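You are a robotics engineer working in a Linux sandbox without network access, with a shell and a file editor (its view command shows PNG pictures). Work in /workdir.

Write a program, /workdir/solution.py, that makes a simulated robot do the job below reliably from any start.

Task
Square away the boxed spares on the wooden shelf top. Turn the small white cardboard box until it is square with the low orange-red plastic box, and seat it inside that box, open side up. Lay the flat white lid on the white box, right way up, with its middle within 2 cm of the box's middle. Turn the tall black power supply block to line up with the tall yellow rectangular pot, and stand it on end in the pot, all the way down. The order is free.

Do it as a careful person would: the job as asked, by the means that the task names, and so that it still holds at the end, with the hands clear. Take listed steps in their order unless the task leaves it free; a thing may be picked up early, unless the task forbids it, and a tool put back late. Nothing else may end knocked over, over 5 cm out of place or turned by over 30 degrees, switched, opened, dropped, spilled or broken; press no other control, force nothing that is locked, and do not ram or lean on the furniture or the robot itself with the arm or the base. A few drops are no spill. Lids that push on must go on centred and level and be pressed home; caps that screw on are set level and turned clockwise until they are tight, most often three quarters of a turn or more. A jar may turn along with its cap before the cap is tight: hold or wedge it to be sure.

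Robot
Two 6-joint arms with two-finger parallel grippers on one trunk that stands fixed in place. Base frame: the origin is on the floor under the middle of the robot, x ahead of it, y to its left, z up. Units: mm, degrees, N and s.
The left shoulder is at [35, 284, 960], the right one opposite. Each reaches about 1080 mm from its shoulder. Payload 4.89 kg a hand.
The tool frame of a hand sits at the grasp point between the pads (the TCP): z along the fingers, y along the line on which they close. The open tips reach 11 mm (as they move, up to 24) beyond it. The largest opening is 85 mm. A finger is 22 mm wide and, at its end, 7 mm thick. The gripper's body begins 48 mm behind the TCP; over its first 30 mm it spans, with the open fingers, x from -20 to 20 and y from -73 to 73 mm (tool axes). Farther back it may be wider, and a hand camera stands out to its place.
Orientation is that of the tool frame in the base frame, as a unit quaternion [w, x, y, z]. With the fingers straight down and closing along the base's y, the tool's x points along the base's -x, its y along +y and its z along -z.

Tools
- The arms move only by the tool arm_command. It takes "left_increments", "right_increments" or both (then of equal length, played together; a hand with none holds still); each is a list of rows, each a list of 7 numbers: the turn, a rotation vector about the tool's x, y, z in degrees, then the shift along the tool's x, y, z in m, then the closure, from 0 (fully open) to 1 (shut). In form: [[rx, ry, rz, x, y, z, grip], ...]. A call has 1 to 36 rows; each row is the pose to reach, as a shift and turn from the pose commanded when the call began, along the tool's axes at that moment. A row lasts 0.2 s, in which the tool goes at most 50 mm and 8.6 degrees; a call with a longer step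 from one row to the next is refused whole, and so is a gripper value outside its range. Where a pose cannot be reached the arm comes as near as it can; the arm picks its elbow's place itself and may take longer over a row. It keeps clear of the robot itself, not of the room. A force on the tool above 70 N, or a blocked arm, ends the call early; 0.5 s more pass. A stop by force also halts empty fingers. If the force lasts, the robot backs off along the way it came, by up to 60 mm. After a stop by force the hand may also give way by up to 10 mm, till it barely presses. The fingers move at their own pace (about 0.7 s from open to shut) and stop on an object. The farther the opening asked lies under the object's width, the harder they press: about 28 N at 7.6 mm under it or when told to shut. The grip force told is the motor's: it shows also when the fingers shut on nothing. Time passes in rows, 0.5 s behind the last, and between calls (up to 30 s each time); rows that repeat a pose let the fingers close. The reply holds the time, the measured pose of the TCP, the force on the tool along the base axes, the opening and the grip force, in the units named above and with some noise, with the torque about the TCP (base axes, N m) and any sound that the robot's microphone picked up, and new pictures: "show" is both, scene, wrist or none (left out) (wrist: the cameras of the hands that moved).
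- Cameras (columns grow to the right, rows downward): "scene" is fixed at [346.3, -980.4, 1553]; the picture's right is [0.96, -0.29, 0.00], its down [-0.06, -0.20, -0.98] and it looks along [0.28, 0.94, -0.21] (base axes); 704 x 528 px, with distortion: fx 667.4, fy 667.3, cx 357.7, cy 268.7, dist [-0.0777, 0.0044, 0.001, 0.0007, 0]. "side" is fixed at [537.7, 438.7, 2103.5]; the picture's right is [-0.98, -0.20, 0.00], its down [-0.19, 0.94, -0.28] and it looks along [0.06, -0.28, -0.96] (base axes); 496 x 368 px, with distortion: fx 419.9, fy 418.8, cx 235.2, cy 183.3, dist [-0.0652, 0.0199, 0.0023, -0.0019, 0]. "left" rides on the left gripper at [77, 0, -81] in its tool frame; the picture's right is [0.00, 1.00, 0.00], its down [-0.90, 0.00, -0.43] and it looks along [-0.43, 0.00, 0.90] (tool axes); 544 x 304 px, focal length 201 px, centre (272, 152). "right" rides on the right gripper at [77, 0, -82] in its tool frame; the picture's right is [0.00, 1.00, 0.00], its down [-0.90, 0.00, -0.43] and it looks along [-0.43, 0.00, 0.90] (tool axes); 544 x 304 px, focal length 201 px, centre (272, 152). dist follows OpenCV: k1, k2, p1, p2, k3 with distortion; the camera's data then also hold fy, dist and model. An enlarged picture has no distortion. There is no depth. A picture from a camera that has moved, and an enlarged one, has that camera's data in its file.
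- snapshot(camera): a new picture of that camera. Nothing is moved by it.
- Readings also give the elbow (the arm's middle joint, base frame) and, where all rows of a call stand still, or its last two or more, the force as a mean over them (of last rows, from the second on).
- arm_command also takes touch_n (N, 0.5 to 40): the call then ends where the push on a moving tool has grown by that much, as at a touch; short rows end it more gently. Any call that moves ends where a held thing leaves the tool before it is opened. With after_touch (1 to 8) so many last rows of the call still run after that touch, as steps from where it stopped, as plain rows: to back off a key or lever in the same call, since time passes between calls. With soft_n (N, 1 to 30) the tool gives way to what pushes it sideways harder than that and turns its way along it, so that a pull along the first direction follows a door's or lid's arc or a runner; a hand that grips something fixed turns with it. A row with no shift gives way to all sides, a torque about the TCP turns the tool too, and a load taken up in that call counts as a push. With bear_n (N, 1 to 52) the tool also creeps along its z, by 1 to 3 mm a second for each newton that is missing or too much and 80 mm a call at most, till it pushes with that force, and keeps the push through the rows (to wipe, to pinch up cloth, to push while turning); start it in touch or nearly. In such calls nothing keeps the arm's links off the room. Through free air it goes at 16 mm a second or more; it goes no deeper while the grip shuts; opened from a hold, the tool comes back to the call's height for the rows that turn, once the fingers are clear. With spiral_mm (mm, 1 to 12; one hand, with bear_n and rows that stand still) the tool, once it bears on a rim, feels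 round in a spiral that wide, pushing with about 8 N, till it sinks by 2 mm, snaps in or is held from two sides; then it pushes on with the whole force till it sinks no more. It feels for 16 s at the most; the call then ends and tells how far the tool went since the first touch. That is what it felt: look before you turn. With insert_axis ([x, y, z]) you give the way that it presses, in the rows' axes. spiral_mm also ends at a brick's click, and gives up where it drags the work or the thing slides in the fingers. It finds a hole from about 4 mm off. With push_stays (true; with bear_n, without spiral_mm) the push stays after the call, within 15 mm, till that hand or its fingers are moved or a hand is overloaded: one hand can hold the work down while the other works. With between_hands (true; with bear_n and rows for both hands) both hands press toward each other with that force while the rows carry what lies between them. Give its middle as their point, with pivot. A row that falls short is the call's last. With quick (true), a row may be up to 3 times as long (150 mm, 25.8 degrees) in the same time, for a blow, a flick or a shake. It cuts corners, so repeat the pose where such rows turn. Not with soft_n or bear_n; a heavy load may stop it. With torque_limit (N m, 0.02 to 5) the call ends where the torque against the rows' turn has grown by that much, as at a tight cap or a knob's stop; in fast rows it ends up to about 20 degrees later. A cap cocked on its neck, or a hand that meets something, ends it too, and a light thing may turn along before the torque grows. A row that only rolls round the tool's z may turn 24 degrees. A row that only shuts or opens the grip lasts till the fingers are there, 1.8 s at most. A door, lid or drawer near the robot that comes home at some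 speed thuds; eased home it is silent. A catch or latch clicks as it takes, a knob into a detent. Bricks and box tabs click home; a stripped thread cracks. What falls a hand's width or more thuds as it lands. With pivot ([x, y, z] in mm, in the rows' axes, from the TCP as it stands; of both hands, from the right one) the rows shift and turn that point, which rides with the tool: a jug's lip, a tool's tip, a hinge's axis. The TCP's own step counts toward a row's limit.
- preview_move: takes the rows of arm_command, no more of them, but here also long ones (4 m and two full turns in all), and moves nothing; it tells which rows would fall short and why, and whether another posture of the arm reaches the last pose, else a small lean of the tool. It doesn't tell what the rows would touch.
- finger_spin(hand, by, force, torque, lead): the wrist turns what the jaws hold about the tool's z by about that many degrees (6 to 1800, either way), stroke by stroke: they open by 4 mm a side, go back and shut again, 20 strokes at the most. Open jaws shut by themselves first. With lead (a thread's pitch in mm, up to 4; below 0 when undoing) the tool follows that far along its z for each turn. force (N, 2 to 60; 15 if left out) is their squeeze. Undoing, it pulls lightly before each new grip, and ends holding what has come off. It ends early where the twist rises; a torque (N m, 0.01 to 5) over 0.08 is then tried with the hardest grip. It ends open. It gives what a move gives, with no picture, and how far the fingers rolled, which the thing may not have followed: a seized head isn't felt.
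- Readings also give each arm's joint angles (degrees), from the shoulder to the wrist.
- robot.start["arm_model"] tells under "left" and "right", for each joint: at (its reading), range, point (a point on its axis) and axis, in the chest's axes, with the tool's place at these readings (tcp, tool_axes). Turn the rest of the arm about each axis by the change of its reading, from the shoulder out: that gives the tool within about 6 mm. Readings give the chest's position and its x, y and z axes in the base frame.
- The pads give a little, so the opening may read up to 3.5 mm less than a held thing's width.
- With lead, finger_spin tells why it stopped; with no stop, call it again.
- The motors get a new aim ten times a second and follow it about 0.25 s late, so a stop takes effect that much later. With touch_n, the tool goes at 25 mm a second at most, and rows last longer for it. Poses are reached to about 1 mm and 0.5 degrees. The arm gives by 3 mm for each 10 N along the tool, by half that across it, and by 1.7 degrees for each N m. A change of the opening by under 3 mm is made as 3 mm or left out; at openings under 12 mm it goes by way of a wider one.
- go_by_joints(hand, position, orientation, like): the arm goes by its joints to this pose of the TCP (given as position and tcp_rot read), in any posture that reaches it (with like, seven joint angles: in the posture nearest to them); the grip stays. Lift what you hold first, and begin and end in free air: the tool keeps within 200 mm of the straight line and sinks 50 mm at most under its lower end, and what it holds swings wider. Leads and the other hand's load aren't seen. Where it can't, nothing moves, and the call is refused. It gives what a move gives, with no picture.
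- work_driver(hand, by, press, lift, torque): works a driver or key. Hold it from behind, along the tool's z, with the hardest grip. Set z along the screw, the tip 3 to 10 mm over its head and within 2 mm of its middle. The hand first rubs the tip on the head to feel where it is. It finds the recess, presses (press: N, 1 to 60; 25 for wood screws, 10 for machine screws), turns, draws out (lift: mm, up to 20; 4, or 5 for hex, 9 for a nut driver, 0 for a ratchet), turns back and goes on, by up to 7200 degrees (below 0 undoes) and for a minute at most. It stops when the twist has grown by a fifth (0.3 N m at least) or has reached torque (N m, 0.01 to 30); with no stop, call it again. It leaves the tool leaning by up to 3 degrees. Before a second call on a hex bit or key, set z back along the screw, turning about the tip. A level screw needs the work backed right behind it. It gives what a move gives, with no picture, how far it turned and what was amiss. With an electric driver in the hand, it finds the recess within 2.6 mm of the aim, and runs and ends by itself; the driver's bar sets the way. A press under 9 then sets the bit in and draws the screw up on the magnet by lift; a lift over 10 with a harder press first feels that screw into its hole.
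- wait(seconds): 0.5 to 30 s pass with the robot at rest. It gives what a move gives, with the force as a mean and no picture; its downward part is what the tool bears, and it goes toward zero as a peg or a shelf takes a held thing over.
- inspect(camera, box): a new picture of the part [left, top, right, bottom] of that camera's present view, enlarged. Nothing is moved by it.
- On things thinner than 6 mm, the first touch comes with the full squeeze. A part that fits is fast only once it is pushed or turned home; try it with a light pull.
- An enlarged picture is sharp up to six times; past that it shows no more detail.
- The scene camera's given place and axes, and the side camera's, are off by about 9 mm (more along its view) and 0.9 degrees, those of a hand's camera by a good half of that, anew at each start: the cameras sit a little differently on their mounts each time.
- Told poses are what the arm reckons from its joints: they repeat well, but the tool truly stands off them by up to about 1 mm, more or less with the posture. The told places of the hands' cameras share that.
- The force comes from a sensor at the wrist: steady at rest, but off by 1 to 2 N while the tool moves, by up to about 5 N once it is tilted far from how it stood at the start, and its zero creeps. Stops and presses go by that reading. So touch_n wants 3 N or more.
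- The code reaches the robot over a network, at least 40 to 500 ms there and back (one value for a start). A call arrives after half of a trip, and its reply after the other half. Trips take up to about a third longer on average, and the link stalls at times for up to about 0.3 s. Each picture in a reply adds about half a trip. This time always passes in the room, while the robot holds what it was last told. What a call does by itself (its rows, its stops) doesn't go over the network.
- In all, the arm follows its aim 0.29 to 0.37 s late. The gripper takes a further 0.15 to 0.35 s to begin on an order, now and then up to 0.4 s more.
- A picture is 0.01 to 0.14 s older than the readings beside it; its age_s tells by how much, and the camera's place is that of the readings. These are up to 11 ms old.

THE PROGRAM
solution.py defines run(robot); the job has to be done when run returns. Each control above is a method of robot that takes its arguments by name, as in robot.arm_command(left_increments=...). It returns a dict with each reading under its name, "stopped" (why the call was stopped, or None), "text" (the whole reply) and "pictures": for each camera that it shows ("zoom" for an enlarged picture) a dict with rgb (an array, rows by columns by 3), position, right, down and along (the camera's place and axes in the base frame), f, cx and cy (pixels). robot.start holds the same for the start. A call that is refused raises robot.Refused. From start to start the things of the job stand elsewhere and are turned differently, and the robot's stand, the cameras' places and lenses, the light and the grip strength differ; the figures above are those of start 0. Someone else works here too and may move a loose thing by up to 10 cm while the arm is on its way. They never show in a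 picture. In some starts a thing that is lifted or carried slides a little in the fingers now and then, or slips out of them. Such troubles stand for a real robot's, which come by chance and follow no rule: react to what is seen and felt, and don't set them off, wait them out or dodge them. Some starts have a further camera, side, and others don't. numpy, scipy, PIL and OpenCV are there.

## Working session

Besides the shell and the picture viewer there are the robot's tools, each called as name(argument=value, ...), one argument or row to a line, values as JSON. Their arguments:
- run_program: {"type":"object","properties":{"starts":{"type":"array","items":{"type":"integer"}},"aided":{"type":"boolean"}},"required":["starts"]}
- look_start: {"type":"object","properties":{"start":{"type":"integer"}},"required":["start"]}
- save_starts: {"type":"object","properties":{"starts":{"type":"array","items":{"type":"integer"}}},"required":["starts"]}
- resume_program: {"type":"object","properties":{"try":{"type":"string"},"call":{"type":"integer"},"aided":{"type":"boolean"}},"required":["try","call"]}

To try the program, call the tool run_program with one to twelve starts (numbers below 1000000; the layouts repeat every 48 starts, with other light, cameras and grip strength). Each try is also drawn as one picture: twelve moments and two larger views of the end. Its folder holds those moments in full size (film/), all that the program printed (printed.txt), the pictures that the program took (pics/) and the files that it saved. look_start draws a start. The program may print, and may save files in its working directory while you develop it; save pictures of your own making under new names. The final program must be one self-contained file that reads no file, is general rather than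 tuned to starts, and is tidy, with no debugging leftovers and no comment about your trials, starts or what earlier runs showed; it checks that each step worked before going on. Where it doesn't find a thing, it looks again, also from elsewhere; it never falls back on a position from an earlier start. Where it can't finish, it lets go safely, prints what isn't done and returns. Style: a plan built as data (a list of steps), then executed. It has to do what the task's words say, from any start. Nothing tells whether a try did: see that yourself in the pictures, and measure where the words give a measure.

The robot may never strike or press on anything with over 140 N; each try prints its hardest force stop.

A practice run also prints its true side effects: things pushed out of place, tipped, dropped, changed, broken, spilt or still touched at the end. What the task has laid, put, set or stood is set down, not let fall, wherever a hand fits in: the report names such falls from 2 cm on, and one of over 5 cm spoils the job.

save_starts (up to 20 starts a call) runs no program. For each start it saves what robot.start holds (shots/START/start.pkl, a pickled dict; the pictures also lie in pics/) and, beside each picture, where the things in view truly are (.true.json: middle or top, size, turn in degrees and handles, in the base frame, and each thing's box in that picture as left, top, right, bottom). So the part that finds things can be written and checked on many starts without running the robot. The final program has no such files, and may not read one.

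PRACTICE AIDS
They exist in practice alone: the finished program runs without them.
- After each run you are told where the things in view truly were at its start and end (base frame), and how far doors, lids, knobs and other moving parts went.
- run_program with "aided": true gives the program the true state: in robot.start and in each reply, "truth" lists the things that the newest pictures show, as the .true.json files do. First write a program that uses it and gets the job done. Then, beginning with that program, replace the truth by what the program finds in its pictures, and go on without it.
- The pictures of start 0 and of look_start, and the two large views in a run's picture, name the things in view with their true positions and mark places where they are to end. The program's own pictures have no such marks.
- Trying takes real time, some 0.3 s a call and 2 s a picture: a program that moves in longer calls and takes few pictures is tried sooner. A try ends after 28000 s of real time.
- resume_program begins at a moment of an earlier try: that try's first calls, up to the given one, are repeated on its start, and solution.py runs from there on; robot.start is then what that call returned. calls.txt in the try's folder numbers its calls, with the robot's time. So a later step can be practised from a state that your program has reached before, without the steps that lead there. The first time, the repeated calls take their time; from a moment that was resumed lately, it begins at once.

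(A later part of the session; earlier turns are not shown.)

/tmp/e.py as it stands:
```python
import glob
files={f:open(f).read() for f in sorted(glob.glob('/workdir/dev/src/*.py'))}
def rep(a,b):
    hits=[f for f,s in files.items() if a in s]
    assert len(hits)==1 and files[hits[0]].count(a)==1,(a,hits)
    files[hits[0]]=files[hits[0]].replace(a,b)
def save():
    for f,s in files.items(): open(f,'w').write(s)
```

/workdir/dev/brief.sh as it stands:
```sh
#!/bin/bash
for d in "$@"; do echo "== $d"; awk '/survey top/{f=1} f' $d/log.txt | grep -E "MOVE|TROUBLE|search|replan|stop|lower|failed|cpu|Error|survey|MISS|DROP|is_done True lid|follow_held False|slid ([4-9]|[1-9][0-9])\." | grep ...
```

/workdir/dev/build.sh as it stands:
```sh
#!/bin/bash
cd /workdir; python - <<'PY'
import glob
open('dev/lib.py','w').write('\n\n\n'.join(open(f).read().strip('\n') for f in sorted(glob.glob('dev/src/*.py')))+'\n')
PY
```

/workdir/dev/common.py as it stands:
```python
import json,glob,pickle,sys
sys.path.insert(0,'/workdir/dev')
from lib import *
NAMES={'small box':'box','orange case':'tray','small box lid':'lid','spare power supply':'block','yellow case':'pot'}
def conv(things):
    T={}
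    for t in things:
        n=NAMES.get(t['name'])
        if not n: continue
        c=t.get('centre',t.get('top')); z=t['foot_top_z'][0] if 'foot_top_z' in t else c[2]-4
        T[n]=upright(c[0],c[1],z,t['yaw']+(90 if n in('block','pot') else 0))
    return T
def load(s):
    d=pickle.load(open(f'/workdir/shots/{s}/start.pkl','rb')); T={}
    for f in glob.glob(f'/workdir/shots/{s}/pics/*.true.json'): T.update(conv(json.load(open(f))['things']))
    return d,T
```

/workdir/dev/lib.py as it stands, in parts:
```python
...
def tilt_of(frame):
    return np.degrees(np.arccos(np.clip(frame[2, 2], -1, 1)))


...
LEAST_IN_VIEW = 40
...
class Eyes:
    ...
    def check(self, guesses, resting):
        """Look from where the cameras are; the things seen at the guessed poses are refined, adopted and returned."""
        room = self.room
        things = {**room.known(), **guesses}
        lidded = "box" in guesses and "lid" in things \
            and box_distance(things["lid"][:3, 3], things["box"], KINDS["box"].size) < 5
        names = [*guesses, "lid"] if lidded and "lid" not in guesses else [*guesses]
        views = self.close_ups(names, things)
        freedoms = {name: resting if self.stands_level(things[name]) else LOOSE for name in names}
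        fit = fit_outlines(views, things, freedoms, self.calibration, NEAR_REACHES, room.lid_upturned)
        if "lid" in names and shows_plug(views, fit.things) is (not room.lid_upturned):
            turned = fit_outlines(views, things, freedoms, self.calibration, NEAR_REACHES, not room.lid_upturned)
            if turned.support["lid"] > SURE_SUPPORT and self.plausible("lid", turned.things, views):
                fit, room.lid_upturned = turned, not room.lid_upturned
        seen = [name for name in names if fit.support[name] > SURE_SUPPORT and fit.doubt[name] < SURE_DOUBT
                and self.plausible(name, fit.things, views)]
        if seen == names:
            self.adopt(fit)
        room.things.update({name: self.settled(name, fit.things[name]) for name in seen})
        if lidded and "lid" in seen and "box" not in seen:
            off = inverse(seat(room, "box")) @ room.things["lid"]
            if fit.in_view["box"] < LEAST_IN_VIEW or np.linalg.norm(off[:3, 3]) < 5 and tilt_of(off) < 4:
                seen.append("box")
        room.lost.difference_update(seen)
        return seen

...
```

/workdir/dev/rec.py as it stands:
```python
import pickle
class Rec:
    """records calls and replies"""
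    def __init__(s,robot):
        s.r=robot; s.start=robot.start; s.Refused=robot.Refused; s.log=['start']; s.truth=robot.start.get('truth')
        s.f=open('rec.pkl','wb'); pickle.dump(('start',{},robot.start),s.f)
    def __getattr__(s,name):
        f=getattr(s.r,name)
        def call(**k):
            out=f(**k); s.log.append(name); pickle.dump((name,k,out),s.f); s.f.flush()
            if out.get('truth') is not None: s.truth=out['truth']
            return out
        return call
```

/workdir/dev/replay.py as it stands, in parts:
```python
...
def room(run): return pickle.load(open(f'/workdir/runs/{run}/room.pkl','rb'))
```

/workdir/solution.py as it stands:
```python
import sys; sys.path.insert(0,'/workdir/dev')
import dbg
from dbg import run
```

```bash
cd /workdir && sed -n 745,938p dev/lib.py; cat dev/dbg.py
```

```text
    rows, best = np.arange(len(pixels)), np.clip((plainness * nearness).argmax(axis=1), 1, 2 * span - 1)
    before, at, after = (change[rows, best + step] for step in (-1, 0, 1))
    finer = np.clip((before - after) / np.minimum(2 * (before - 2 * at + after), -1e-9), -0.5, 0.5)
    return offsets[best] + finer, plainness[rows, best] * (nearness[rows, best] > 0)


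@dataclass
class Calibration:
    """The cameras' mounting errors (six numbers each) and, last, the shelf top's offset from its nominal height."""
    values: np.ndarray = field(default_factory=lambda: np.zeros(25))
    spread: np.ndarray = field(default_factory=lambda: np.diag(
        np.r_[[3.5] * 3, [0.4] * 3, [3.5] * 3, [0.4] * 3, [9] * 3, [0.8] * 3, [9] * 3, [0.8] * 3, 2.0] ** 2))

    @staticmethod
    def slot(camera):
        return 6 * CAMERAS.index(camera) + np.arange(6)

    def apply(self, views):
        for view in views:
            view.correct(self.values[self.slot(view.camera)])


@dataclass
class Fit:
    things: dict
    calibration: Calibration
    support: dict
    in_view: dict
    doubt: dict


def support_of(tally):
    """The share of outline points on an edge, from each camera's (hits, points); one camera may be blocked."""
    hits, points = tally.sum(axis=0)
    return max(hits / (points + 10), ((hits - tally[:, 0]) / (points - tally[:, 1] + 25)).max() - 0.05)


def fit_outlines(views, things, freedoms, calibration, reaches=FAR_REACHES, lid_upturned=False):
    """Adjust the things named in freedoms, and the calibration, till the outlines lie on the pictures' edges.

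    freedoms gives, for each such thing, the covariance of its pose (shifts, then turns, along the base axes).
    reaches tells how far edges are looked for in each round. The result holds, for each thing, the share of its
    outline that lies on an edge (support), the number of outline points in view and the doubt left about its place.
    """
    names = list(freedoms)
    thing_slots = {name: 25 + 6 * index + np.arange(6) for index, name in enumerate(names)}
    view_slots = 25 + 6 * len(names) + np.arange((6 + len(names)) * len(views)).reshape(-1, 6 + len(names))
    sigmas = np.tile([*VIEW_JITTER] + [0.5] * len(names), len(views))
    prior = block_diag(*map(np.linalg.inv, (calibration.spread, *freedoms.values())), np.diag(sigmas ** -2.0))
    state = np.zeros(len(prior))

    def posed():
        for view, slots in zip(views, view_slots):
            slot = calibration.slot(view.camera)
            view.correct(calibration.values[slot] + state[slot] + state[slots[:6]] * (view.camera in HANDS))
        return {**things, **{name: pose(things[name][:3, 3] + state[slots[:3]] + UP * state[24],
                                        turn(state[slots[3:]]) @ things[name][:3, :3])
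                             for name, slots in thing_slots.items()}}

    for reach in reaches:
        now, edges = posed(), []
        for (view, slots), name in itertools.product(zip(views, view_slots), names):
            points, pixels, normals = outline(view, name, now, lid_upturned)
            if len(points):
                scale = view.focal[0] / ((place(now[name], points) - view.frame[:3, 3]) @ view.frame[:3, 2])
                offsets, plainness = find_edges(view, KINDS[name].colour, pixels, normals, np.maximum(reach * scale, 2))
                own = slots[[*range(6), 6 + names.index(name)]]
                edges.append((view, own, name, points, pixels + offsets[:, None] * normals, normals, scale, plainness))
        for _ in range(3):
            now, matrix, vector = posed(), prior.copy(), -prior @ state
            tallies = {name: np.zeros((len(CAMERAS), 2)) for name in names}
            for view, slots, name, points, found, normals, scale, plainness in edges:
                world = place(now[name], points)
                local = (world - view.frame[:3, 3]) @ view.frame[:3, :3]
                misses = np.nan_to_num(dot(found - view.pixels(local), normals) - state[slots[6]], nan=99)
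                slope = np.c_[normals, -dot(normals, local[:, :2]) / local[:, 2]] * scale[:, None]
                pull = slope @ view.frame[:3, :3].T
                by_camera = -np.c_[slope, np.radians(np.cross(local, slope))]
                jacobian = np.c_[by_camera, by_camera * (view.camera in HANDS), np.ones(len(points)),
                                 pull, np.radians(np.cross(world - now[name][:3, 3], pull)), pull[:, 2]]
                noise = np.hypot(0.4, 0.4 * scale) * np.where(points[:, 2] < FOOT_HEIGHT, 2.5, 1)
                tolerance = np.hypot(1.2 * noise, 0.25 * reach * scale)
                weights = plainness / (1 + (misses / tolerance) ** 2) ** 2 / (2 * noise) ** 2
                index = np.r_[calibration.slot(view.camera), slots, thing_slots[name], 24]
                matrix[np.ix_(index, index)] += jacobian.T @ (weights[:, None] * jacobian)
                vector[index] += jacobian.T @ (weights * misses)
                hits = soft(plainness, 0.05, 0.3) * (np.abs(misses) < np.hypot(1.0, 1.5 * scale))
                tallies[name][CAMERAS.index(view.camera)] += hits.sum(), len(hits)
            state += np.linalg.solve(matrix, vector)
    spread, now = np.linalg.inv(matrix), posed()
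    drift = np.diag(np.r_[np.tile([0.1, 0.1, 0.1, 0.015, 0.015, 0.015], 4), 0.05] ** 2)
    calibration.apply(views)
    return Fit(now, Calibration(calibration.values + state[:25], spread[:25, :25] + drift),
               {name: support_of(tallies[name]) for name in names}, {name: tallies[name][:, 1].sum() for name in names},
               {name: np.sqrt(np.diag(spread)[slots[:3]].sum()) for name, slots in thing_slots.items()})


# ---------------------------------------------------------------- searching

SEARCH_STEP = 5.0


def likely_poses(views, name, others, plane, radius, count=4, sunk=0):
    """The (score, pose) pairs that best explain the thing's colour in all views, with the thing standing on a plane.

    The search goes round the plane's origin. With sunk, the thing reaches that far below the plane, out of sight.
    """
    size = np.subtract(KINDS[name].size, UP * sunk)
    steps = np.arange(-radius, radius + 1, SEARCH_STEP)
    ground = np.dstack([*np.meshgrid(steps, steps, indexing="ij"), np.zeros((len(steps),) * 2)])
    layers = []
    for share in (0.2, 0.55, 0.9) if size[2] > 20 else (1,):
        points = place(plane, ground + UP * share * size[2])
        total, weight = np.zeros(ground.shape[:2]), np.full(ground.shape[:2], 0.4)
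        for view in views:
            pixels = view.project(points)
            seen = view.sample(view.uncovered, pixels)
            for other, frame in others.items():
                seen = seen * ~behind_box(view.frame[:3, 3], points, frame, KINDS[other].size)
            total += seen * colour_match(view.sample(view.rgb, pixels), KINDS[name].colour)
            weight += seen
        layers.append((total / weight) ** 2)
    solid = np.mean(layers, axis=0).astype(np.float32)
    x, y = np.mgrid[-22:23, -22:23] * SEARCH_STEP
    yaws, scores = np.arange(0, 180, 7.5), []
    for yaw in np.radians(yaws):
        excess = np.maximum(abs(x * np.cos(yaw) + y * np.sin(yaw)) - size[0] / 2,
                            abs(y * np.cos(yaw) - x * np.sin(yaw)) - size[1] / 2)
        inner = soft(excess, 2.5, -2.5)
        ring = (1 - inner) * soft(excess, 24, 18)
        scores.append(cv2.filter2D(solid, -1, inner / inner.sum() - ring / ring.sum(), borderType=cv2.BORDER_CONSTANT))
    scores, found = np.array(scores), []
    for _ in range(count):
        turned, row, column = np.unravel_index(scores.argmax(), scores.shape)
        if scores[turned, row, column] < 0.08:
            break
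        found.append((scores[turned, row, column], plane @ upright(*ground[row, column, :2], -sunk, yaws[turned])))
        near = np.linalg.norm(ground - ground[row, column], axis=-1) < 40
        scores[(abs(wrap(yaws - yaws[turned], 180)) < 40)[:, None, None] & near] = 0
    return found


def rim_planes(name, frame):
    """The planes in which a flat thing may lie that rests on this thing's rim: level, or leaning over an edge."""
    half = np.array(KINDS[name].size) * (0.5, 0.5, 1)
    yield frame @ pose(UP * half)
    for side, lean in itertools.product(range(4), (-20, 15, 30, 45, 60, 75)):
        yield frame @ pose(rotation=turn(UP * 90 * side)) @ pose((half[side % 2], 0, half[2]), turn((0, lean, 0)))


def lid_face(views, things, grid):
    """For each view that faces the lid's upper side: its brightness on a grid of x, y, and where that is seen."""
    frame = things["lid"]
    points = place(frame, np.dstack([grid, np.full(grid.shape[:2], KINDS["lid"].size[2])]))
    for view in views:
        pixels, sight = view.project(points), view.frame[:3, 3] - frame[:3, 3]
        seen = view.sample(view.uncovered, pixels) > 0.9
        for other in things.keys() - {"lid", "box"}:
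            seen &= ~behind_box(view.frame[:3, 3], points, things[other], KINDS[other].size)
        if sight @ frame[:3, 2] > 0.33 * np.linalg.norm(sight):
            yield view.sample(view.rgb, pixels)[..., 2], seen


def evenness(views, things):
    """How evenly bright the lid's top looks, from 0 to 1; this tells it from the opening of its box."""
    grid = np.dstack(np.meshgrid(np.linspace(-44, 44, 9), (-21, -7, 7, 21)))
    ratios = [np.divide(*np.percentile(brightness[seen] + 10, (15, 85)))
              for brightness, seen in lid_face(views, things, grid) if seen.sum() > 20]
    return np.median(ratios or [1.0])


def shows_plug(views, things):
    """Whether the lid's upper face is the smaller one, that of its plug; None where the views do not tell."""
    length, width, _ = KINDS["lid"].size
    steps = np.arange(-10, 5, 0.4)
    scans = [np.c_[x + 0 * steps, side * (width / 2 + steps)] for x in np.linspace(-42, 42, 12) for side in (-1, 1)]
    scans += [np.c_[side * (length / 2 + steps), y + 0 * steps] for y in np.linspace(-18, 18, 6) for side in (-1, 1)]
    insets = []
    for brightness, seen in lid_face(views, things, np.array(scans)):
        slopes = np.abs(np.gradient(np.log(brightness + 30), axis=1))
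        edges = (slopes > 0.02) & (slopes >= ndimage.maximum_filter1d(slopes, 3, axis=1))
        usable = (seen.all(axis=1) & edges.any(axis=1)).reshape(-1, 2).all(axis=1)
        insets.extend(-steps[edges.argmax(axis=1)].reshape(-1, 2).mean(axis=1)[usable])
    return bool(np.percentile(insets, 25) > PLUG_INSET / 2 + 0.2) if len(insets) >= 10 else None


# ---------------------------------------------------------------- mapping the clutter

MAP_REACH = 380
SPOOL_RADIUS = 100
SPOOL_WIDTH = 60
RIM_STEP = 4.0
LEAST_RIM_SCORE = 0.05

"""debug harness: logs fits against the truth, records all calls"""
import sys,pickle,time,traceback
import lib
from common import *
from rec import Rec
RESUME=None; NO_SIDE=False; DROPS=None; SEED=0
def install(robot):
    if NO_SIDE: robot.start['pictures'].pop('side',None)
    R=Rec(robot); log=open('log.txt','w'); T={}; RAW={}
    def P(*a): print(*a,file=log,flush=True)
    def upd():
        if R.truth:
            T.update(conv(R.truth)); RAW.update({NAMES[t['name']]:t for t in R.truth if t['name'] in NAMES})
    og=Rec.__getattr__
    class R2(Rec):
        def __getattr__(s,name):
            f=og(s,name)
            def call(**k):
                o=f(**k); upd()
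                if o.get('stopped'): P(f'     #{len(s.log)-1} stop',o['stopped'][:75])
                return o
            return call
    R.__class__=R2; upd()
    def e(n,F):
        if n not in RAW: return ''
        t=RAW[n]; c=np.array(t['centre']) if 'centre' in t else np.array(t['top'])+UP*(KINDS[n].size[2]/2-4)
        d=middle(n,F)-c
        return f"({d[0]:.1f} {d[1]:.1f} {d[2]:.1f} y{wrap(yaw_of(F)-yaw_of(T[n]),180):.1f} t{tilt_of(F):.1f}/{t.get('tilt',0)})"
    last=[None,None,None]; alt=[None]
    of=lib.fit_outlines
    def fit(views,things,freedoms,*a):
        f=of(views,things,freedoms,*a)
        last[:]=f,views,freedoms
        return f
    lib.fit_outlines=fit
    def fs():
        f,v,_=last
        return ''.join(x.camera[0] if x.camera!='side' else 'd' for x in v)+' '+' '.join(f"{n} s{f.support[n]:.2f}/{f.in_view[n]} d{f.doubt[n]:.1f}{e(n,f.things[n])}" for n in f.support)
    def wrapm(cls,name,after):
        o=getattr(cls,name)
        def w(s,*a,**k):
            try: r=o(s,*a,**k)
            except Trouble as t: P(f'#{len(R.log)-1} {name} TROUBLE',str(t)[:150]); raise
            m=after(s,r,*a)
            if m is not None: P(f'#{len(R.log)-1} {name}',m)
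            return r
        setattr(cls,name,w)
    wrapm(lib.Eyes,'check',lambda s,r,g,*a:('ok ' if set(g)<=set(r) else f'MISS {set(g)-set(r)} ')+fs()+(' ev%.2f'%evenness(last[1],last[0].things)+' UP'*s.room.lid_upturned+' plug%s'%shows_plug(last[1],last[0].things) if 'lid' in last[0].support else ''))
    wrapm(lib.Eyes,'adopt',lambda s,r,f:None if s.room.shelf else fs())
    wrapm(lib.Eyes,'follow_held',lambda s,r,h,n,g,t:f'{r[1]} '+fs()+' -> '+e(n,s.room.things[n])+' slid %.1f %.1f'%apart(r[0],g))
    wrapm(lib.Eyes,'search',lambda s,r,n,*a:f'{n} {r[0]:.2f} '+(e(n,r[1]) if r[1] is not None else 'none'))
    wrapm(lib.Eyes,'align_camera',lambda s,r,v,*a:f'{r} '+fs())
    wrapm(lib.Eyes,'aim',lambda s,r,*a:None if r else 'failed')
    def sv(s,r):
        pickle.dump((s.room.things,s.room.clutter,s.room.top,s.calibration),open('room.pkl','wb')); return f'top {s.room.top:.1f} t={s.body.readings["time_s"]}'
    wrapm(lib.Eyes,'survey',sv)
    wrapm(lib.Eyes,'find_again',lambda s,r,n:None)
    from t_plan import desc
    def rel(s,st):
        if st.thing not in T or st.target not in T: return ''
        room=Room(); room.things=T; o=inverse(seat(room,st.target))@T[st.thing]; b=inverse(seat(s.room,st.target))@s.room.things[st.thing]
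        return f"{st.thing} true {o[:3,3].round(1)} y{wrap(yaw_of(o),180):.0f} t{RAW[st.thing].get('tilt')} seen {b[:3,3].round(1)} t{tilt_of(b):.1f}"
    wrapm(lib.Job,'is_done',lambda s,r,st:f'{r} '+rel(s,st))
    oa=lib.Job.approach
    def ap(s): P('MOVE',s.move.style,s.move.name,'UP'*s.room.upturned(s.move.name),'tilt',RAW.get(s.move.name,{}).get('tilt'),s.move.target,desc(s.move,s.body.arms),'allow',s.room.clutter_allowance); return oa(s)
    lib.Job.approach=ap
    if DROPS:
        import random; rnd=random.Random(int(abs(robot.start['left_position'][0])*10)+SEED); left=[DROPS[1]]; oc=lib.Job.carry
        lib.PLAN[:]=[st for st in lib.PLAN if st.thing in DROPS[2]]
        def carry(s):
            m=s.move
            if m.name==DROPS[0] and m.target and left[0] and len(m.carry):
                fine=np.vstack([line(a,b,step=3) for a,b in zip([s.body.tool(m.hand),*m.carry],m.carry)])
                d=np.linalg.norm(((fine@inverse(m.grasp.tool))-m.goal)[:,:2,3],axis=1); want=rnd.uniform(*DROPS[3])
                k=max(2,np.argmax(d<want)); left[0]-=1
                s.body.go(m.hand,fine[1:k+1],pace=20); off=inverse(m.goal)@s.body.tool(m.hand)@inverse(m.grasp.tool)
                s.body.set_jaws(m.hand,KINDS[m.name].size[1]+6); s.body.wait(1.5); s.eyes.snapshot('scene'); s.eyes.snapshot('left'); s.eyes.snapshot('right')
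                t=RAW[m.name]; P('DROP at',off[:3,3].round(),'->',place(inverse(m.goal),t['centre']).round(),'tilt',t.get('tilt'),'yaw %.0f'%wrap(yaw_of(T[m.name])-yaw_of(m.goal),180))
                s.body.asked_opening[m.hand]=KINDS[m.name].size[1]+6
                raise Trouble('dropped')
            return oc(s)
        lib.Job.carry=carry
    for n in ('approach','grip','lift','turn_over','drag','swivel','carry','release','let_go'): wrapm(lib.Job,n,lambda s,r:None)
    wrapm(lib.Job,'lower',lambda s,r:f"{(s.body.tool(s.move.hand)-s.move.descent[-1])[:3,3].round(1)}")
    wrapm(lib.Job,'replan',lambda s,r,*a:desc(s.move,s.body.arms))
    return R,P
def resume(robot):
    now=robot.start; first=pickle.load(open(f'/workdir/runs/{RESUME[0]}/rec.pkl','rb'))[2]
    class Shim:
        start=first; Refused=robot.Refused
        def __getattr__(s,n): return getattr(robot,n)
    def survey(s):
        s.room.things,s.room.clutter,s.room.top,s.calibration=pickle.load(open(f'/workdir/runs/{RESUME[0]}/room.pkl','rb'))
        s.room.note_footprints(); s.body.wait()
        for c in s.cameras:
            for n,f in conv(s.body.robot.snapshot(camera=c)['truth']).items():
                s.room.things[n]=upright(*f[:2,3],s.room.top+4*(f[2,3]>1102 and n!=RESUME[2]),yaw_of(f))
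        for h in HANDS:
            s.body.asked_opening[h]=min(85,s.body.opening(h)+8); s.body.follow(h,[shifted(s.body.tool(h),UP*40*(s.body.tool(h)[2,3]<1330))])
    lib.Eyes.survey=survey; lib.PLAN[:]=[st for st in lib.PLAN if st.thing in RESUME[1]]
    return Shim()
def run(robot):
    if RESUME: robot=resume(robot)
    R,P=install(robot); t0=time.process_time()
    try: lib.run(R)
    except Exception: P(traceback.format_exc()); raise
    finally: P('cpu',round(time.process_time()-t0),'pics',sum(n in('snapshot','inspect') for n in R.log),'rss',__import__('resource').getrusage(0).ru_maxrss//1024)
```

```bash
cd /workdir && cp -r dev/src dev/src_bak3 && python - <<'PY'
exec(open('/tmp/e.py').read())
rep('''                fit, room.lid_upturned = turned, not room.lid_upturned
        seen = [''','''                fit, room.lid_upturned = turned, not room.lid_upturned
        hidden = lidded and fit.in_view["box"] < LEAST_IN_VIEW
        if hidden:
            fit.things["box"] = things["box"]
        seen = [''')
rep('''            if fit.in_view["box"] < LEAST_IN_VIEW or np.linalg.norm(off[:3, 3]) < 5 and tilt_of(off) < 4:''',
'''            if hidden or np.linalg.norm(off[:3, 3]) < 5 and tilt_of(off) < 4:''')
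save()
PY
dev/build.sh && python dev/lint.py dev/lib.py; rm -rf runs/*/pics; df -h /workdir | tail -1
```

```text
unused top run
undefined set()
long []
/dev/vda        252G   20G   62G  25% /
```

run_program(
  starts=[131],
  aided=true,
)

```text
start 131: the program ran to its end; ended at 323 s after 245 calls; force stops 0; side effects: none; picture: runs/046_start131/film.png
truly, at the start (base frame, mm): small box middle [625.0, 161.0, 1142.0], turned 114.0 degrees; orange case top [723.0, -55.0, 1104.0], turned -131.0 degrees; small box lid middle [546.0, 284.0, 1105.0], turned 15.0 degrees; spare power supply middle [832.0, -150.0, 1197.0], turned 174.0 degrees; yellow case top [910.0, -3.0, 1104.0], turned -45.0 degrees; plastic box middle [723.0, -55.0, 1127.0], turned -131.0 degrees
truly, at the end (base frame, mm): small box middle [723.0, -54.0, 1146.0], turned 48.0 degrees; orange case top [722.0, -56.0, 1104.0], turned -131.0 degrees; small box lid middle [722.0, -54.0, 1186.0], turned 48.0 degrees; spare power supply middle [905.0, -7.0, 1201.0], turned 135.0 degrees; yellow case top [910.0, -3.0, 1104.0], turned -45.0 degrees
```

```bash
cd /workdir && tail -14 runs/046_start131/log.txt | cut -c1-260; cat runs/046_start131/printed.txt; sed -n 136,160p dev/lib.py; sed -n 380,560p dev/lib.py
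```

```text
#214 follow_held True lrsd lid s0.42/139.0 d1.2(0.5 2.2 -6.8 y-0.3 t8.1/1) box s0.83/70.0 d0.8(-0.9 1.3 0.5 y0.4 t0.0/0) -> (-0.4 1.6 0.3 y-0.2 t0.6/1) slid 0.3 0.1
#219 follow_held True lrsd lid s0.43/142.0 d1.2(1.2 1.6 -6.8 y0.5 t8.2/0) box s0.85/77.0 d0.8(-0.9 1.2 0.5 y0.6 t0.0/0) -> (0.3 1.0 0.2 y0.4 t0.2/0) slid 0.2 0.1
     #220 stop stopped in row 13 (right hand): the force on the tool changed by as much as
#224 follow_held True lrsd lid s0.83/132.0 d1.0(-0.3 0.6 -0.7 y0.4 t0.3/0) box s0.68/34.0 d1.0(-0.7 1.2 -0.5 y0.6 t0.0/0) -> (-0.3 0.6 -0.7 y0.4 t0.3/0) slid 1.0 0.3
#224 lower [0.  0.3 3.6]
#231 check ok lrsd lid s0.88/222.0 d1.0(-0.2 0.7 0.5 y0.2 t0.5/0) box s0.59/19.0 d2.2(-0.7 1.2 0.5 y0.6 t0.0/0) ev0.85 plugFalse
#231 is_done True lid true [-0.7  0.7  0. ] y0 t0 seen [-0.7  0.1  0. ] t0.5
#235 check ok lrsd block s0.66/128.0 d0.9(-0.0 1.9 0.4 y-0.2 t0.0/0) pot s0.80/359.0 d0.8(-1.2 1.8 -0.1 y0.3 t0.0/0)
#235 is_done True block true [-6.4  0.7  0. ] y0 t0 seen [-5.5  0.   0. ] t0.0
#239 check ok lrsd box s0.66/26.0 d2.3(-0.7 1.2 0.5 y0.6 t0.0/0) tray s0.86/219.0 d0.7(-0.7 0.7 -0.1 y0.1 t0.0/0) lid s0.90/215.0 d0.9(-0.2 0.5 0.3 y0.2 t0.4/0) ev0.85 plugFalse
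#239 is_done True box true [-2.2 -0.6  0. ] y-1 t0 seen [2.6 0.9 0. ] t0.0
#243 check ok lrsd lid s0.89/219.0 d1.0(-0.2 0.6 0.4 y0.2 t0.5/0) box s0.63/22.0 d2.2(-0.7 1.2 0.5 y0.6 t0.0/0) ev0.84 plugFalse
#243 is_done True lid true [-0.7  0.7  0. ] y0 t0 seen [-0.7  0.  -0. ] t0.5
cpu 42 pics 172 rss 401
    return np.clip((value - low) / (high - low), 0, 1)


# ---------------------------------------------------------------- the arms

MOVING_JOINTS = [0, 1, 3, 4, 5, 6]
JOINT_MARGINS = np.array([5, 5, 14, 5, 5, 6])
WRIST_BEND_LIMIT = 72


def tip_reach(opening):
    """How far the finger tips reach beyond the TCP at this opening."""
    return np.sqrt(57.2 ** 2 - (opening / 2 - 5.1) ** 2) - 32.3


def hand_spheres(opening):
    """Spheres (x, y, z, radius) round the fingers and round the rest of the hand, in the tool frame."""
    tip, half = tip_reach(opening), opening / 2
    fingers = [(x, side * (half + out), tip - back, radius)
               for side in (-1, 1) for x in (-6, 6)
               for out, back, radius in ((4, 5, 5), (6, 16, 7), (7, 29, 8))]
    knuckles = [(x, side * y, z, 12) for side in (-1, 1) for x in (-8, 8)
                for y, z in ((half + 17, tip - 49), (half / 2 + 39, -60), (half / 2 + 33, -75), (35, -82),
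                             (28, -62))]
    body = [(-8, 0, -61, 13), (8, 0, -61, 13), (0, 0, -105, 42), (0, 0, -135, 42), (0, 0, -170, 42),
                              arm.outreach(joints) - LEAST_OUTREACH])


def joint_line(a, b, step=3.0):
    return np.linspace(a, b, 2 + int(np.abs(b - a).max() / step))


def free_path(room, arm, start, goal, others, margin=30):
    """Postures that take an empty hand from start to goal clear of everything, or None."""
    ends = free_gaps(room, arm, np.array([start, goal]), others)

    def clear(path):
        travelled = np.r_[0, np.cumsum(np.linalg.norm(np.diff(arm.tools(path)[:, :3, 3], axis=0), axis=1))]
        needed = np.minimum.reduce([ends[0] - 2 + 0.15 * travelled, ends[1] - 2 + 0.15 * (travelled[-1] - travelled),
                                    np.full(len(path), margin)])
        return (free_gaps(room, arm, path, others) >= needed).all()

    def length(stops):
        return np.abs(np.diff(stops, axis=0)).max(axis=1).sum()

    if clear(joint_line(start, goal)):
        return joint_line(start, goal)
    random = np.random.default_rng(0)
    routes = [[start, parking(arm), goal]]
    for _ in range(400):
        fold = random.normal((0, -18, 0, 0, 0, 0), (12, 16, 24, 24, 0, 0))
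        shares = [(random.uniform(0, 1),), (0, 1), (0, random.uniform(0.5, 1))][random.integers(3)]
        vias = [np.clip(start + share * (goal - start) + fold, arm.low, arm.high) for share in shares]
        routes.append([start, *vias, goal])
    for stops in sorted(routes, key=length):
        path = np.vstack([joint_line(a, b) for a, b in zip(stops, stops[1:])])
        if clear(path):
            return path
    return None


# ---------------------------------------------------------------- moving

class Trouble(Exception):
    """A step did not go as planned; the state has to be looked at anew."""


class Body:
    """The robot's controls, in terms of poses in the base frame."""

    def __init__(self, robot, room):
        self.robot, self.room = robot, room
        self.arms = {hand: Arm(robot.start, hand) for hand in HANDS}
        self.readings = dict(robot.start)
        self.asked_opening = dict.fromkeys(HANDS, FULL_OPENING)

    def tool(self, hand):
        rotation = Rotation.from_quat(self.readings[f"{hand}_tcp_rot"], scalar_first=True)
        return pose(self.readings[f"{hand}_position"], rotation.as_matrix())

    def joints(self, hand):
        return np.array(self.readings[f"{hand}_joint angles"])[MOVING_JOINTS]

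    def opening(self, hand):
        return self.readings[f"{hand}_gripper_width"]

    def spheres(self, hand):
        return whole_arm(self.arms[hand], self.joints(hand), self.opening(hand))[0]

    def rest_of_robot(self, hand):
        return np.vstack([self.spheres(other_hand(hand)), MAST])

    def command(self, hand, poses, **options):
        """Play one call's rows; returns why it was stopped, or None."""
        back = inverse(self.tool(hand))
        grip = float(np.clip(1 - self.asked_opening[hand] / FULL_OPENING, 0, 1))
        rows = [[*turn_vector(step[:3, :3]).tolist(), *(step[:3, 3] / 1000).tolist(), grip] for step in back @ poses]
        try:
            reply = self.robot.arm_command(**{f"{hand}_increments": rows}, **options)
        except self.robot.Refused as refusal:
            raise Trouble(f"a move of the {hand} hand was refused: {refusal}") from refusal
        self.readings.update(reply)
        return reply["stopped"]

    def follow(self, hand, poses, pace=40.0, **options):
        """Go through poses at up to pace mm a row, easing in and out; returns why it was stopped, or None."""
        rows = paced([self.tool(hand), *poses], pace)
        for first in range(0, len(rows), 36):
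            stopped = self.command(hand, rows[first:first + 36], **options)
            if stopped:
                return stopped
        return None

    def go(self, hand, poses, pace=40.0, **options):
        """Follow poses through free air to their end, or raise Trouble."""
        stopped = self.follow(hand, poses, pace, **options)
        distance, angle = apart(self.tool(hand), poses[-1])
        if stopped or distance > 8 or angle > 3:
            raise Trouble(f"the {hand} hand did not get there: {stopped or 'it fell short'}")

    def travel(self, hand, goal):
        """Take an empty hand to the posture goal."""
        arm, start = self.arms[hand], self.joints(hand)
        if np.abs(goal - start).max() < 0.3:
            return
        path = free_path(self.room, arm, start, goal, self.rest_of_robot(hand))
        if path is None:
            raise Trouble(f"no free way for the {hand} hand")
        self.go(hand, arm.tools(path[1:]))

    def set_jaws(self, hand, opening):
        self.asked_opening[hand] = opening
        self.command(hand, self.tool(hand)[None])

    def park(self, hand):
        self.travel(hand, parking(self.arms[hand]))

    def make_way(self, hand):
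        """Park a hand while both are empty; where the other is in its way, that one goes first."""
        try:
            self.park(hand)
        except Trouble:
            self.park(other_hand(hand))
            self.park(hand)

    def wait(self, seconds=0.5):
        self.readings.update(self.robot.wait(seconds=seconds))


def other_hand(hand):
    return HANDS[1 - HANDS.index(hand)]


def paced(poses, pace):
    """Resample a path into rows that speed up to pace mm (or a sixth as many degrees) and slow down again."""
    poses = np.array(poses)
    spans = [max(distance, 6 * angle, 1e-6) for distance, angle in map(apart, poses, poses[1:])]
    marks = np.r_[0, np.cumsum(spans)]
    for count in itertools.count(1):
        steps = np.minimum(1, np.minimum(np.arange(1, count + 1), np.arange(count, 0, -1)) / 3) * pace
        if steps.sum() >= marks[-1]:
            break
    at = np.minimum(np.cumsum(steps) * marks[-1] / steps.sum(), marks[-1])
    rows = np.tile(np.eye(4), (count, 1, 1))
    rows[:, :3, :3] = Slerp(marks, Rotation.from_matrix(poses[:, :3, :3]))(at).as_matrix()
    rows[:, :3, 3] = np.stack([np.interp(at, marks, poses[:, axis, 3]) for axis in range(3)], axis=1)
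    return rows


# ---------------------------------------------------------------- where to look from

AIM_ABOVE_AXIS = 9
HAND_CAMERA = pose((77, 0, -81), turn((0, -25.5, 0)) @ turn(UP * 90))


def parking(arm):
    """A posture with the hand drawn in, out of the other arm's way."""
    side = np.sign(arm.base[1])
    return arm.joints(tool_pose(arm.base + (270, side * 60, 470), side * 15, 0))[0]


def viewpoints(room, arm, target, others, wish, present, screens=MAST):
    """The free postures whose camera looks at target, those that do so most nearly as wished first.

    wish holds the distance, the lean of the view from straight down, its bearing from the line between
    the arm's base and the target, and the camera's roll. The view is to pass the spheres in screens.
    """
    grid = np.array(list(itertools.product(wish[0] * np.array([0.85, 1, 1.2, 1.5]), range(10, 71, 10),
                                           range(-80, 81, 20), range(-120, 121, 30))))
    distance, lean, bearing, roll = grid.T
    heading = bearing + np.degrees(np.arctan2(*(target - arm.base)[1::-1]))
    sight = turn(np.outer(heading, UP)) @ turn(np.outer(180 - lean, (0, 1, 0))) @ turn(np.outer(roll + 90, UP))
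    cameras = np.tile(np.eye(4), (len(grid), 1, 1))
    cameras[:, :3, :3] = sight @ turn((-AIM_ABOVE_AXIS, 0, 0))
    cameras[:, :3, 3] = target - distance[:, None] * sight[:, :, 2]
    joints = arm.joints(cameras @ inverse(HAND_CAMERA))
    cost = (((grid - wish) / (wish[0] / 5, 12, 25, 45)) ** 2).sum(axis=1) + np.abs(joints - present).max(axis=1) / 150
    sight_lines = target - np.linspace(100, distance, 9).T[..., None] * sight[:, None, :, 2]
    sight_lines = np.dstack([sight_lines, np.zeros(sight_lines.shape[:2])])
    cost += 8 * soft(np.minimum(sphere_gaps(sight_lines, screens), room.thing_gaps(sight_lines).min(axis=1)), 35, 0)
    order = np.argsort(cost)[:np.isfinite(cost).sum()]
    for batch in np.array_split(order, 1 + len(order) // 60):
        if len(batch):
            yield from joints[batch[free_gaps(room, arm, joints[batch], others) > 30]]
```

View /workdir/runs/046_start131/film.png

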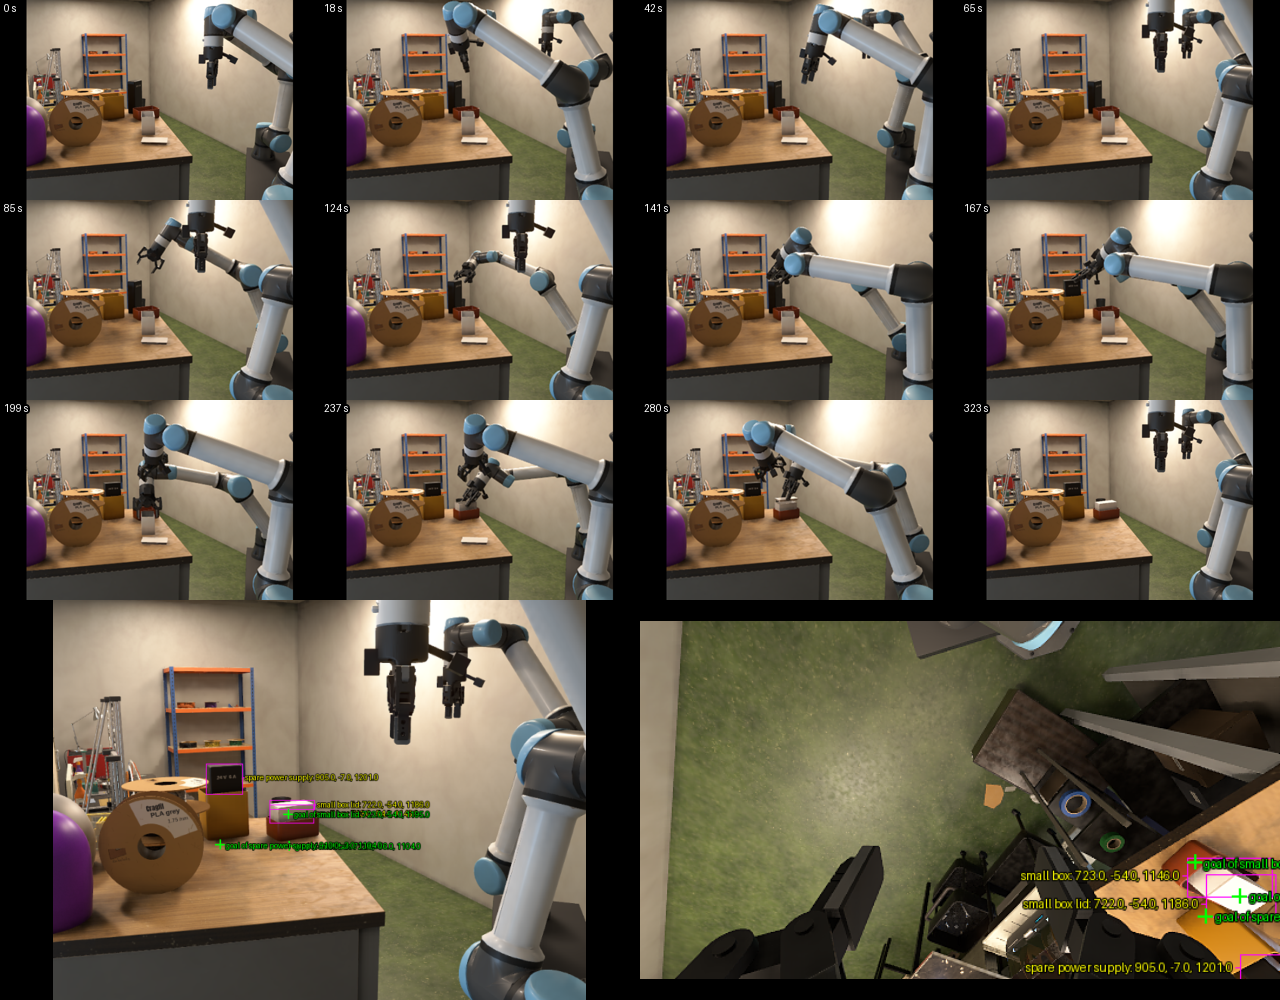

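```bash
cd /workdir && W=220 dev/brief.sh runs/046_start131 | head -40; cp dev/lib.py solution.py && cp dev/lib.py dev/fallback2.py && grep -n "open(\|pickle\|truth\|import " solution.py; grep -n "#" solution.py | grep -v "^[0-9]*:# -----" | head
```

```text
== runs/046_start131
#50 survey top 1100.3 t=93.7
MOVE lift block  tilt 0 pot r t60 b28 z166 l6 h159 e26 c9.8 allow 0
#75 follow_held True lrsdd block s0.87/304.0 d1.1(-0.6 1.8 -0.3) pot s0.82/408.0 d0.6(-1.5 1.7 0.0) -> (-0.6 1.8 -0.3) slid 22.2 0.4
#75 replan r t60 b25 z188 l12 h163 e32 c9.8
#101 follow_held True lrsd block s0.20/232.0 d2.1(17.9 18.6 17.0) pot s0.71/289.0 d0.7(-1.1 1.4 -0.3) -> (-0.5 1.5 0.8) slid 6.4 1.7
#101 lower [-1.2 -1.4  8.2]
MOVE lift box  tilt 0 tray r t40 b0 z79 l0 h79 e31 c2.1 allow 0
#164 lower [0.1 1.2 3.7]
MOVE lift lid  tilt 0 box r t25 b2 z24 l0 h36 e38 c2.8 allow 0
#224 lower [0.  0.3 3.6]
#231 is_done True lid true [-0.7  0.7  0. ] y0 t0 seen [-0.7  0.1  0. ] t0.5
#243 is_done True lid true [-0.7  0.7  0. ] y0 t0 seen [-0.7  0.  -0. ] t0.5
cpu 42 pics 172 rss 401
6:import contextlib
7:import copy
8:import functools
9:import itertools
10:from dataclasses import dataclass, field, replace
12:import cv2
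13:import numpy as np
14:from scipy import ndimage
15:from scipy.linalg import block_diag
16:from scipy.spatial import ConvexHull
17:from scipy.spatial.distance import cdist
18:from scipy.spatial.transform import Rotation, Slerp
737:    if colour == "black":  # Seen at a slant, the glossy faces are only a darker mirror of the room.
```

run_program(
  starts=[144],
)

```text
start 144: the program ran to its end; ended at 417 s after 290 calls; force stops 0; side effects: none; picture: runs/047_start144/film.png
truly, at the start (base frame, mm): small box middle [670.0, 294.0, 1142.0], turned -82.0 degrees; orange case top [737.0, 154.0, 1104.0], turned 50.0 degrees; small box lid middle [665.0, 497.0, 1105.0], turned 15.0 degrees; spare power supply middle [756.0, -70.0, 1197.0], turned -130.0 degrees; yellow case top [910.0, 68.0, 1104.0], turned -45.0 degrees
truly, at the end (base frame, mm): small box middle [737.0, 155.0, 1146.0], turned -129.0 degrees; orange case top [737.0, 154.0, 1104.0], turned 50.0 degrees; small box lid middle [738.0, 155.0, 1186.0], turned 51.0 degrees; spare power supply middle [910.0, 69.0, 1201.0], turned -45.0 degrees; yellow case top [910.0, 68.0, 1104.0], turned -45.0 degrees
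seat the white box in the orange-red box: the white box is not seen as it was
```

```bash
cd /workdir && printf "import sys; sys.path.insert(0,'/workdir/dev')\nimport dbg\nfrom dbg import run\n" > solution.py; rm -rf runs/*/pics
```

```text
(no output)
```

run_program(
  starts=[145,146,147,148,149,150,151,152],
  aided=true,
)

```text
start 145: the program ran to its end; ended at 355 s after 289 calls; force stops 0; side effects: none; picture: runs/048_start145/film.png
truly, at the start (base frame, mm): small box middle [617.0, 187.0, 1142.0], turned -15.0 degrees; orange case top [735.0, 101.0, 1104.0], turned 64.0 degrees; small box lid middle [590.0, 379.0, 1105.0], turned 15.0 degrees; spare power supply middle [768.0, -134.0, 1197.0], turned -161.0 degrees; yellow case top [888.0, -28.0, 1104.0], turned 132.0 degrees
truly, at the end (base frame, mm): small box middle [735.0, 101.0, 1146.0], turned 64.0 degrees; orange case top [735.0, 101.0, 1104.0], turned 64.0 degrees; small box lid middle [735.0, 100.0, 1186.0], turned 64.0 degrees; spare power supply middle [887.0, -28.0, 1201.0], turned 132.0 degrees; yellow case top [888.0, -28.0, 1104.0], turned 132.0 degrees

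start 146: the program ran to its end; ended at 400 s after 324 calls; force stops 0; side effects: none; picture: runs/048_start146/film.png
truly, at the start (base frame, mm): small box middle [689.0, 263.0, 1142.0], turned -39.0 degrees; orange case top [670.0, 38.0, 1104.0], turned 58.0 degrees; small box lid middle [666.0, 425.0, 1105.0], turned 15.0 degrees; spare power supply middle [769.0, -188.0, 1197.0], turned -156.0 degrees; plastic box middle [670.0, 38.0, 1127.0], turned 58.0 degrees
truly, at the end (base frame, mm): small box middle [670.0, 38.0, 1146.0], turned 57.0 degrees; orange case top [670.0, 38.0, 1104.0], turned 58.0 degrees; small box lid middle [670.0, 38.0, 1186.0], turned 57.0 degrees; spare power supply middle [848.0, -86.0, 1201.0], turned -71.0 degrees; yellow case top [849.0, -86.0, 1104.0], turned -71.0 degrees

start 147: the program ran to its end; ended at 363 s after 329 calls; force stops 0; side effects: none; picture: runs/048_start147/film.png
truly, at the start (base frame, mm): small box middle [624.0, 118.0, 1142.0], turned 46.0 degrees; orange case top [734.0, 66.0, 1104.0], turned -41.0 degrees; small box lid middle [562.0, 357.0, 1105.0], turned 15.0 degrees; spare power supply middle [784.0, -70.0, 1197.0], turned -114.0 degrees; yellow case top [910.0, -3.0, 1104.0], turned -45.0 degrees
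truly, at the end (base frame, mm): small box middle [733.0, 67.0, 1146.0], turned -41.0 degrees; orange case top [734.0, 67.0, 1104.0], turned -41.0 degrees; small box lid middle [733.0, 67.0, 1186.0], turned -41.0 degrees; spare power supply middle [909.0, -3.0, 1201.0], turned -44.0 degrees; yellow case top [910.0, -3.0, 1104.0], turned -45.0 degrees
seat the white box in the orange-red box: the white box is not seen as it was

start 148: the program ran to its end; ended at 287 s after 284 calls; force stops 0; side effects: none; picture: runs/048_start148/film.png
truly, at the start (base frame, mm): small box middle [601.0, 133.0, 1142.0], turned 14.0 degrees; orange case top [828.0, 41.0, 1104.0], turned 56.0 degrees; small box lid middle [665.0, 370.0, 1105.0], turned 15.0 degrees; spare power supply middle [842.0, -226.0, 1197.0], turned 127.0 degrees; yellow case top [945.0, -38.0, 1104.0], turned -45.0 degrees
truly, at the end (base frame, mm): small box middle [828.0, 41.0, 1146.0], turned 56.0 degrees; orange case top [828.0, 41.0, 1104.0], turned 56.0 degrees; small box lid middle [827.0, 41.0, 1186.0], turned 56.0 degrees; spare power supply middle [945.0, -37.0, 1201.0], turned 135.0 degrees; yellow case top [945.0, -38.0, 1104.0], turned -45.0 degrees

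start 149: the program ran to its end; ended at 306 s after 300 calls; force stops 0; side effects: none; picture: runs/048_start149/film.png
truly, at the start (base frame, mm): small box middle [595.0, 198.0, 1142.0], turned -55.0 degrees; orange case top [758.0, 77.0, 1104.0], turned -122.0 degrees; small box lid middle [605.0, 358.0, 1105.0], turned 15.0 degrees; spare power supply middle [829.0, -121.0, 1197.0], turned -55.0 degrees; yellow case top [910.0, -3.0, 1104.0], turned -45.0 degrees
truly, at the end (base frame, mm): small box middle [758.0, 77.0, 1146.0], turned 59.0 degrees; orange case top [758.0, 77.0, 1104.0], turned -122.0 degrees; small box lid middle [758.0, 77.0, 1186.0], turned 59.0 degrees; spare power supply middle [909.0, -2.0, 1201.0], turned -45.0 degrees; yellow case top [910.0, -3.0, 1104.0], turned -45.0 degrees
seat the white box in the orange-red box: the white box is not seen as it was

start 150: the program ran to its end; ended at 337 s after 272 calls; force stops 0; side effects: none; picture: runs/048_start150/film.png
truly, at the start (base frame, mm): small box middle [560.0, 163.0, 1142.0], turned -2.0 degrees; orange case top [706.0, -14.0, 1104.0], turned 124.0 degrees; small box lid middle [563.0, 377.0, 1105.0], turned 15.0 degrees; spare power supply middle [832.0, -107.0, 1197.0], turned -82.0 degrees; yellow case top [910.0, -3.0, 1104.0], turned -45.0 degrees; plastic box middle [706.0, -14.0, 1127.0], turned 124.0 degrees
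truly, at the end (base frame, mm): small box middle [706.0, -13.0, 1146.0], turned 125.0 degrees; orange case top [705.0, -14.0, 1104.0], turned 124.0 degrees; small box lid middle [706.0, -13.0, 1186.0], turned -56.0 degrees; spare power supply middle [910.0, -3.0, 1201.0], turned -45.0 degrees; yellow case top [910.0, -3.0, 1104.0], turned -45.0 degrees

start 151: the program ran to its end; ended at 396 s after 276 calls; force stops 0; side effects: none; picture: runs/048_start151/film.png
truly, at the start (base frame, mm): small box middle [608.0, 89.0, 1142.0], turned -80.0 degrees; orange case top [766.0, 26.0, 1104.0], turned -33.0 degrees; small box lid middle [655.0, 287.0, 1105.0], turned 15.0 degrees; spare power supply middle [785.0, -165.0, 1197.0], turned 11.0 degrees; yellow case top [915.0, -114.0, 1104.0], turned 131.0 degrees
truly, at the end (base frame, mm): small box middle [768.0, 26.0, 1146.0], turned -32.0 degrees; orange case top [766.0, 26.0, 1104.0], turned -33.0 degrees; small box lid middle [767.0, 27.0, 1186.0], turned -32.0 degrees; spare power supply middle [916.0, -114.0, 1201.0], turned 132.0 degrees; yellow case top [915.0, -114.0, 1104.0], turned 131.0 degrees

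start 152: the program ran to its end; ended at 434 s after 326 calls; force stops 0; side effects: none; picture: runs/048_start152/film.png
truly, at the start (base frame, mm): small box middle [625.0, 157.0, 1142.0], turned 98.0 degrees; orange case top [718.0, 13.0, 1104.0], turned 50.0 degrees; small box lid middle [634.0, 357.0, 1105.0], turned 15.0 degrees; spare power supply middle [883.0, -183.0, 1197.0], turned 13.0 degrees; yellow case top [945.0, -38.0, 1104.0], turned -45.0 degrees
truly, at the end (base frame, mm): small box middle [718.0, 12.0, 1146.0], turned 50.0 degrees; orange case top [718.0, 13.0, 1104.0], turned 50.0 degrees; small box lid middle [718.0, 12.0, 1186.0], turned 50.0 degrees; spare power supply middle [945.0, -39.0, 1201.0], turned -45.0 degrees; yellow case top [945.0, -38.0, 1104.0], turned -45.0 degrees
```

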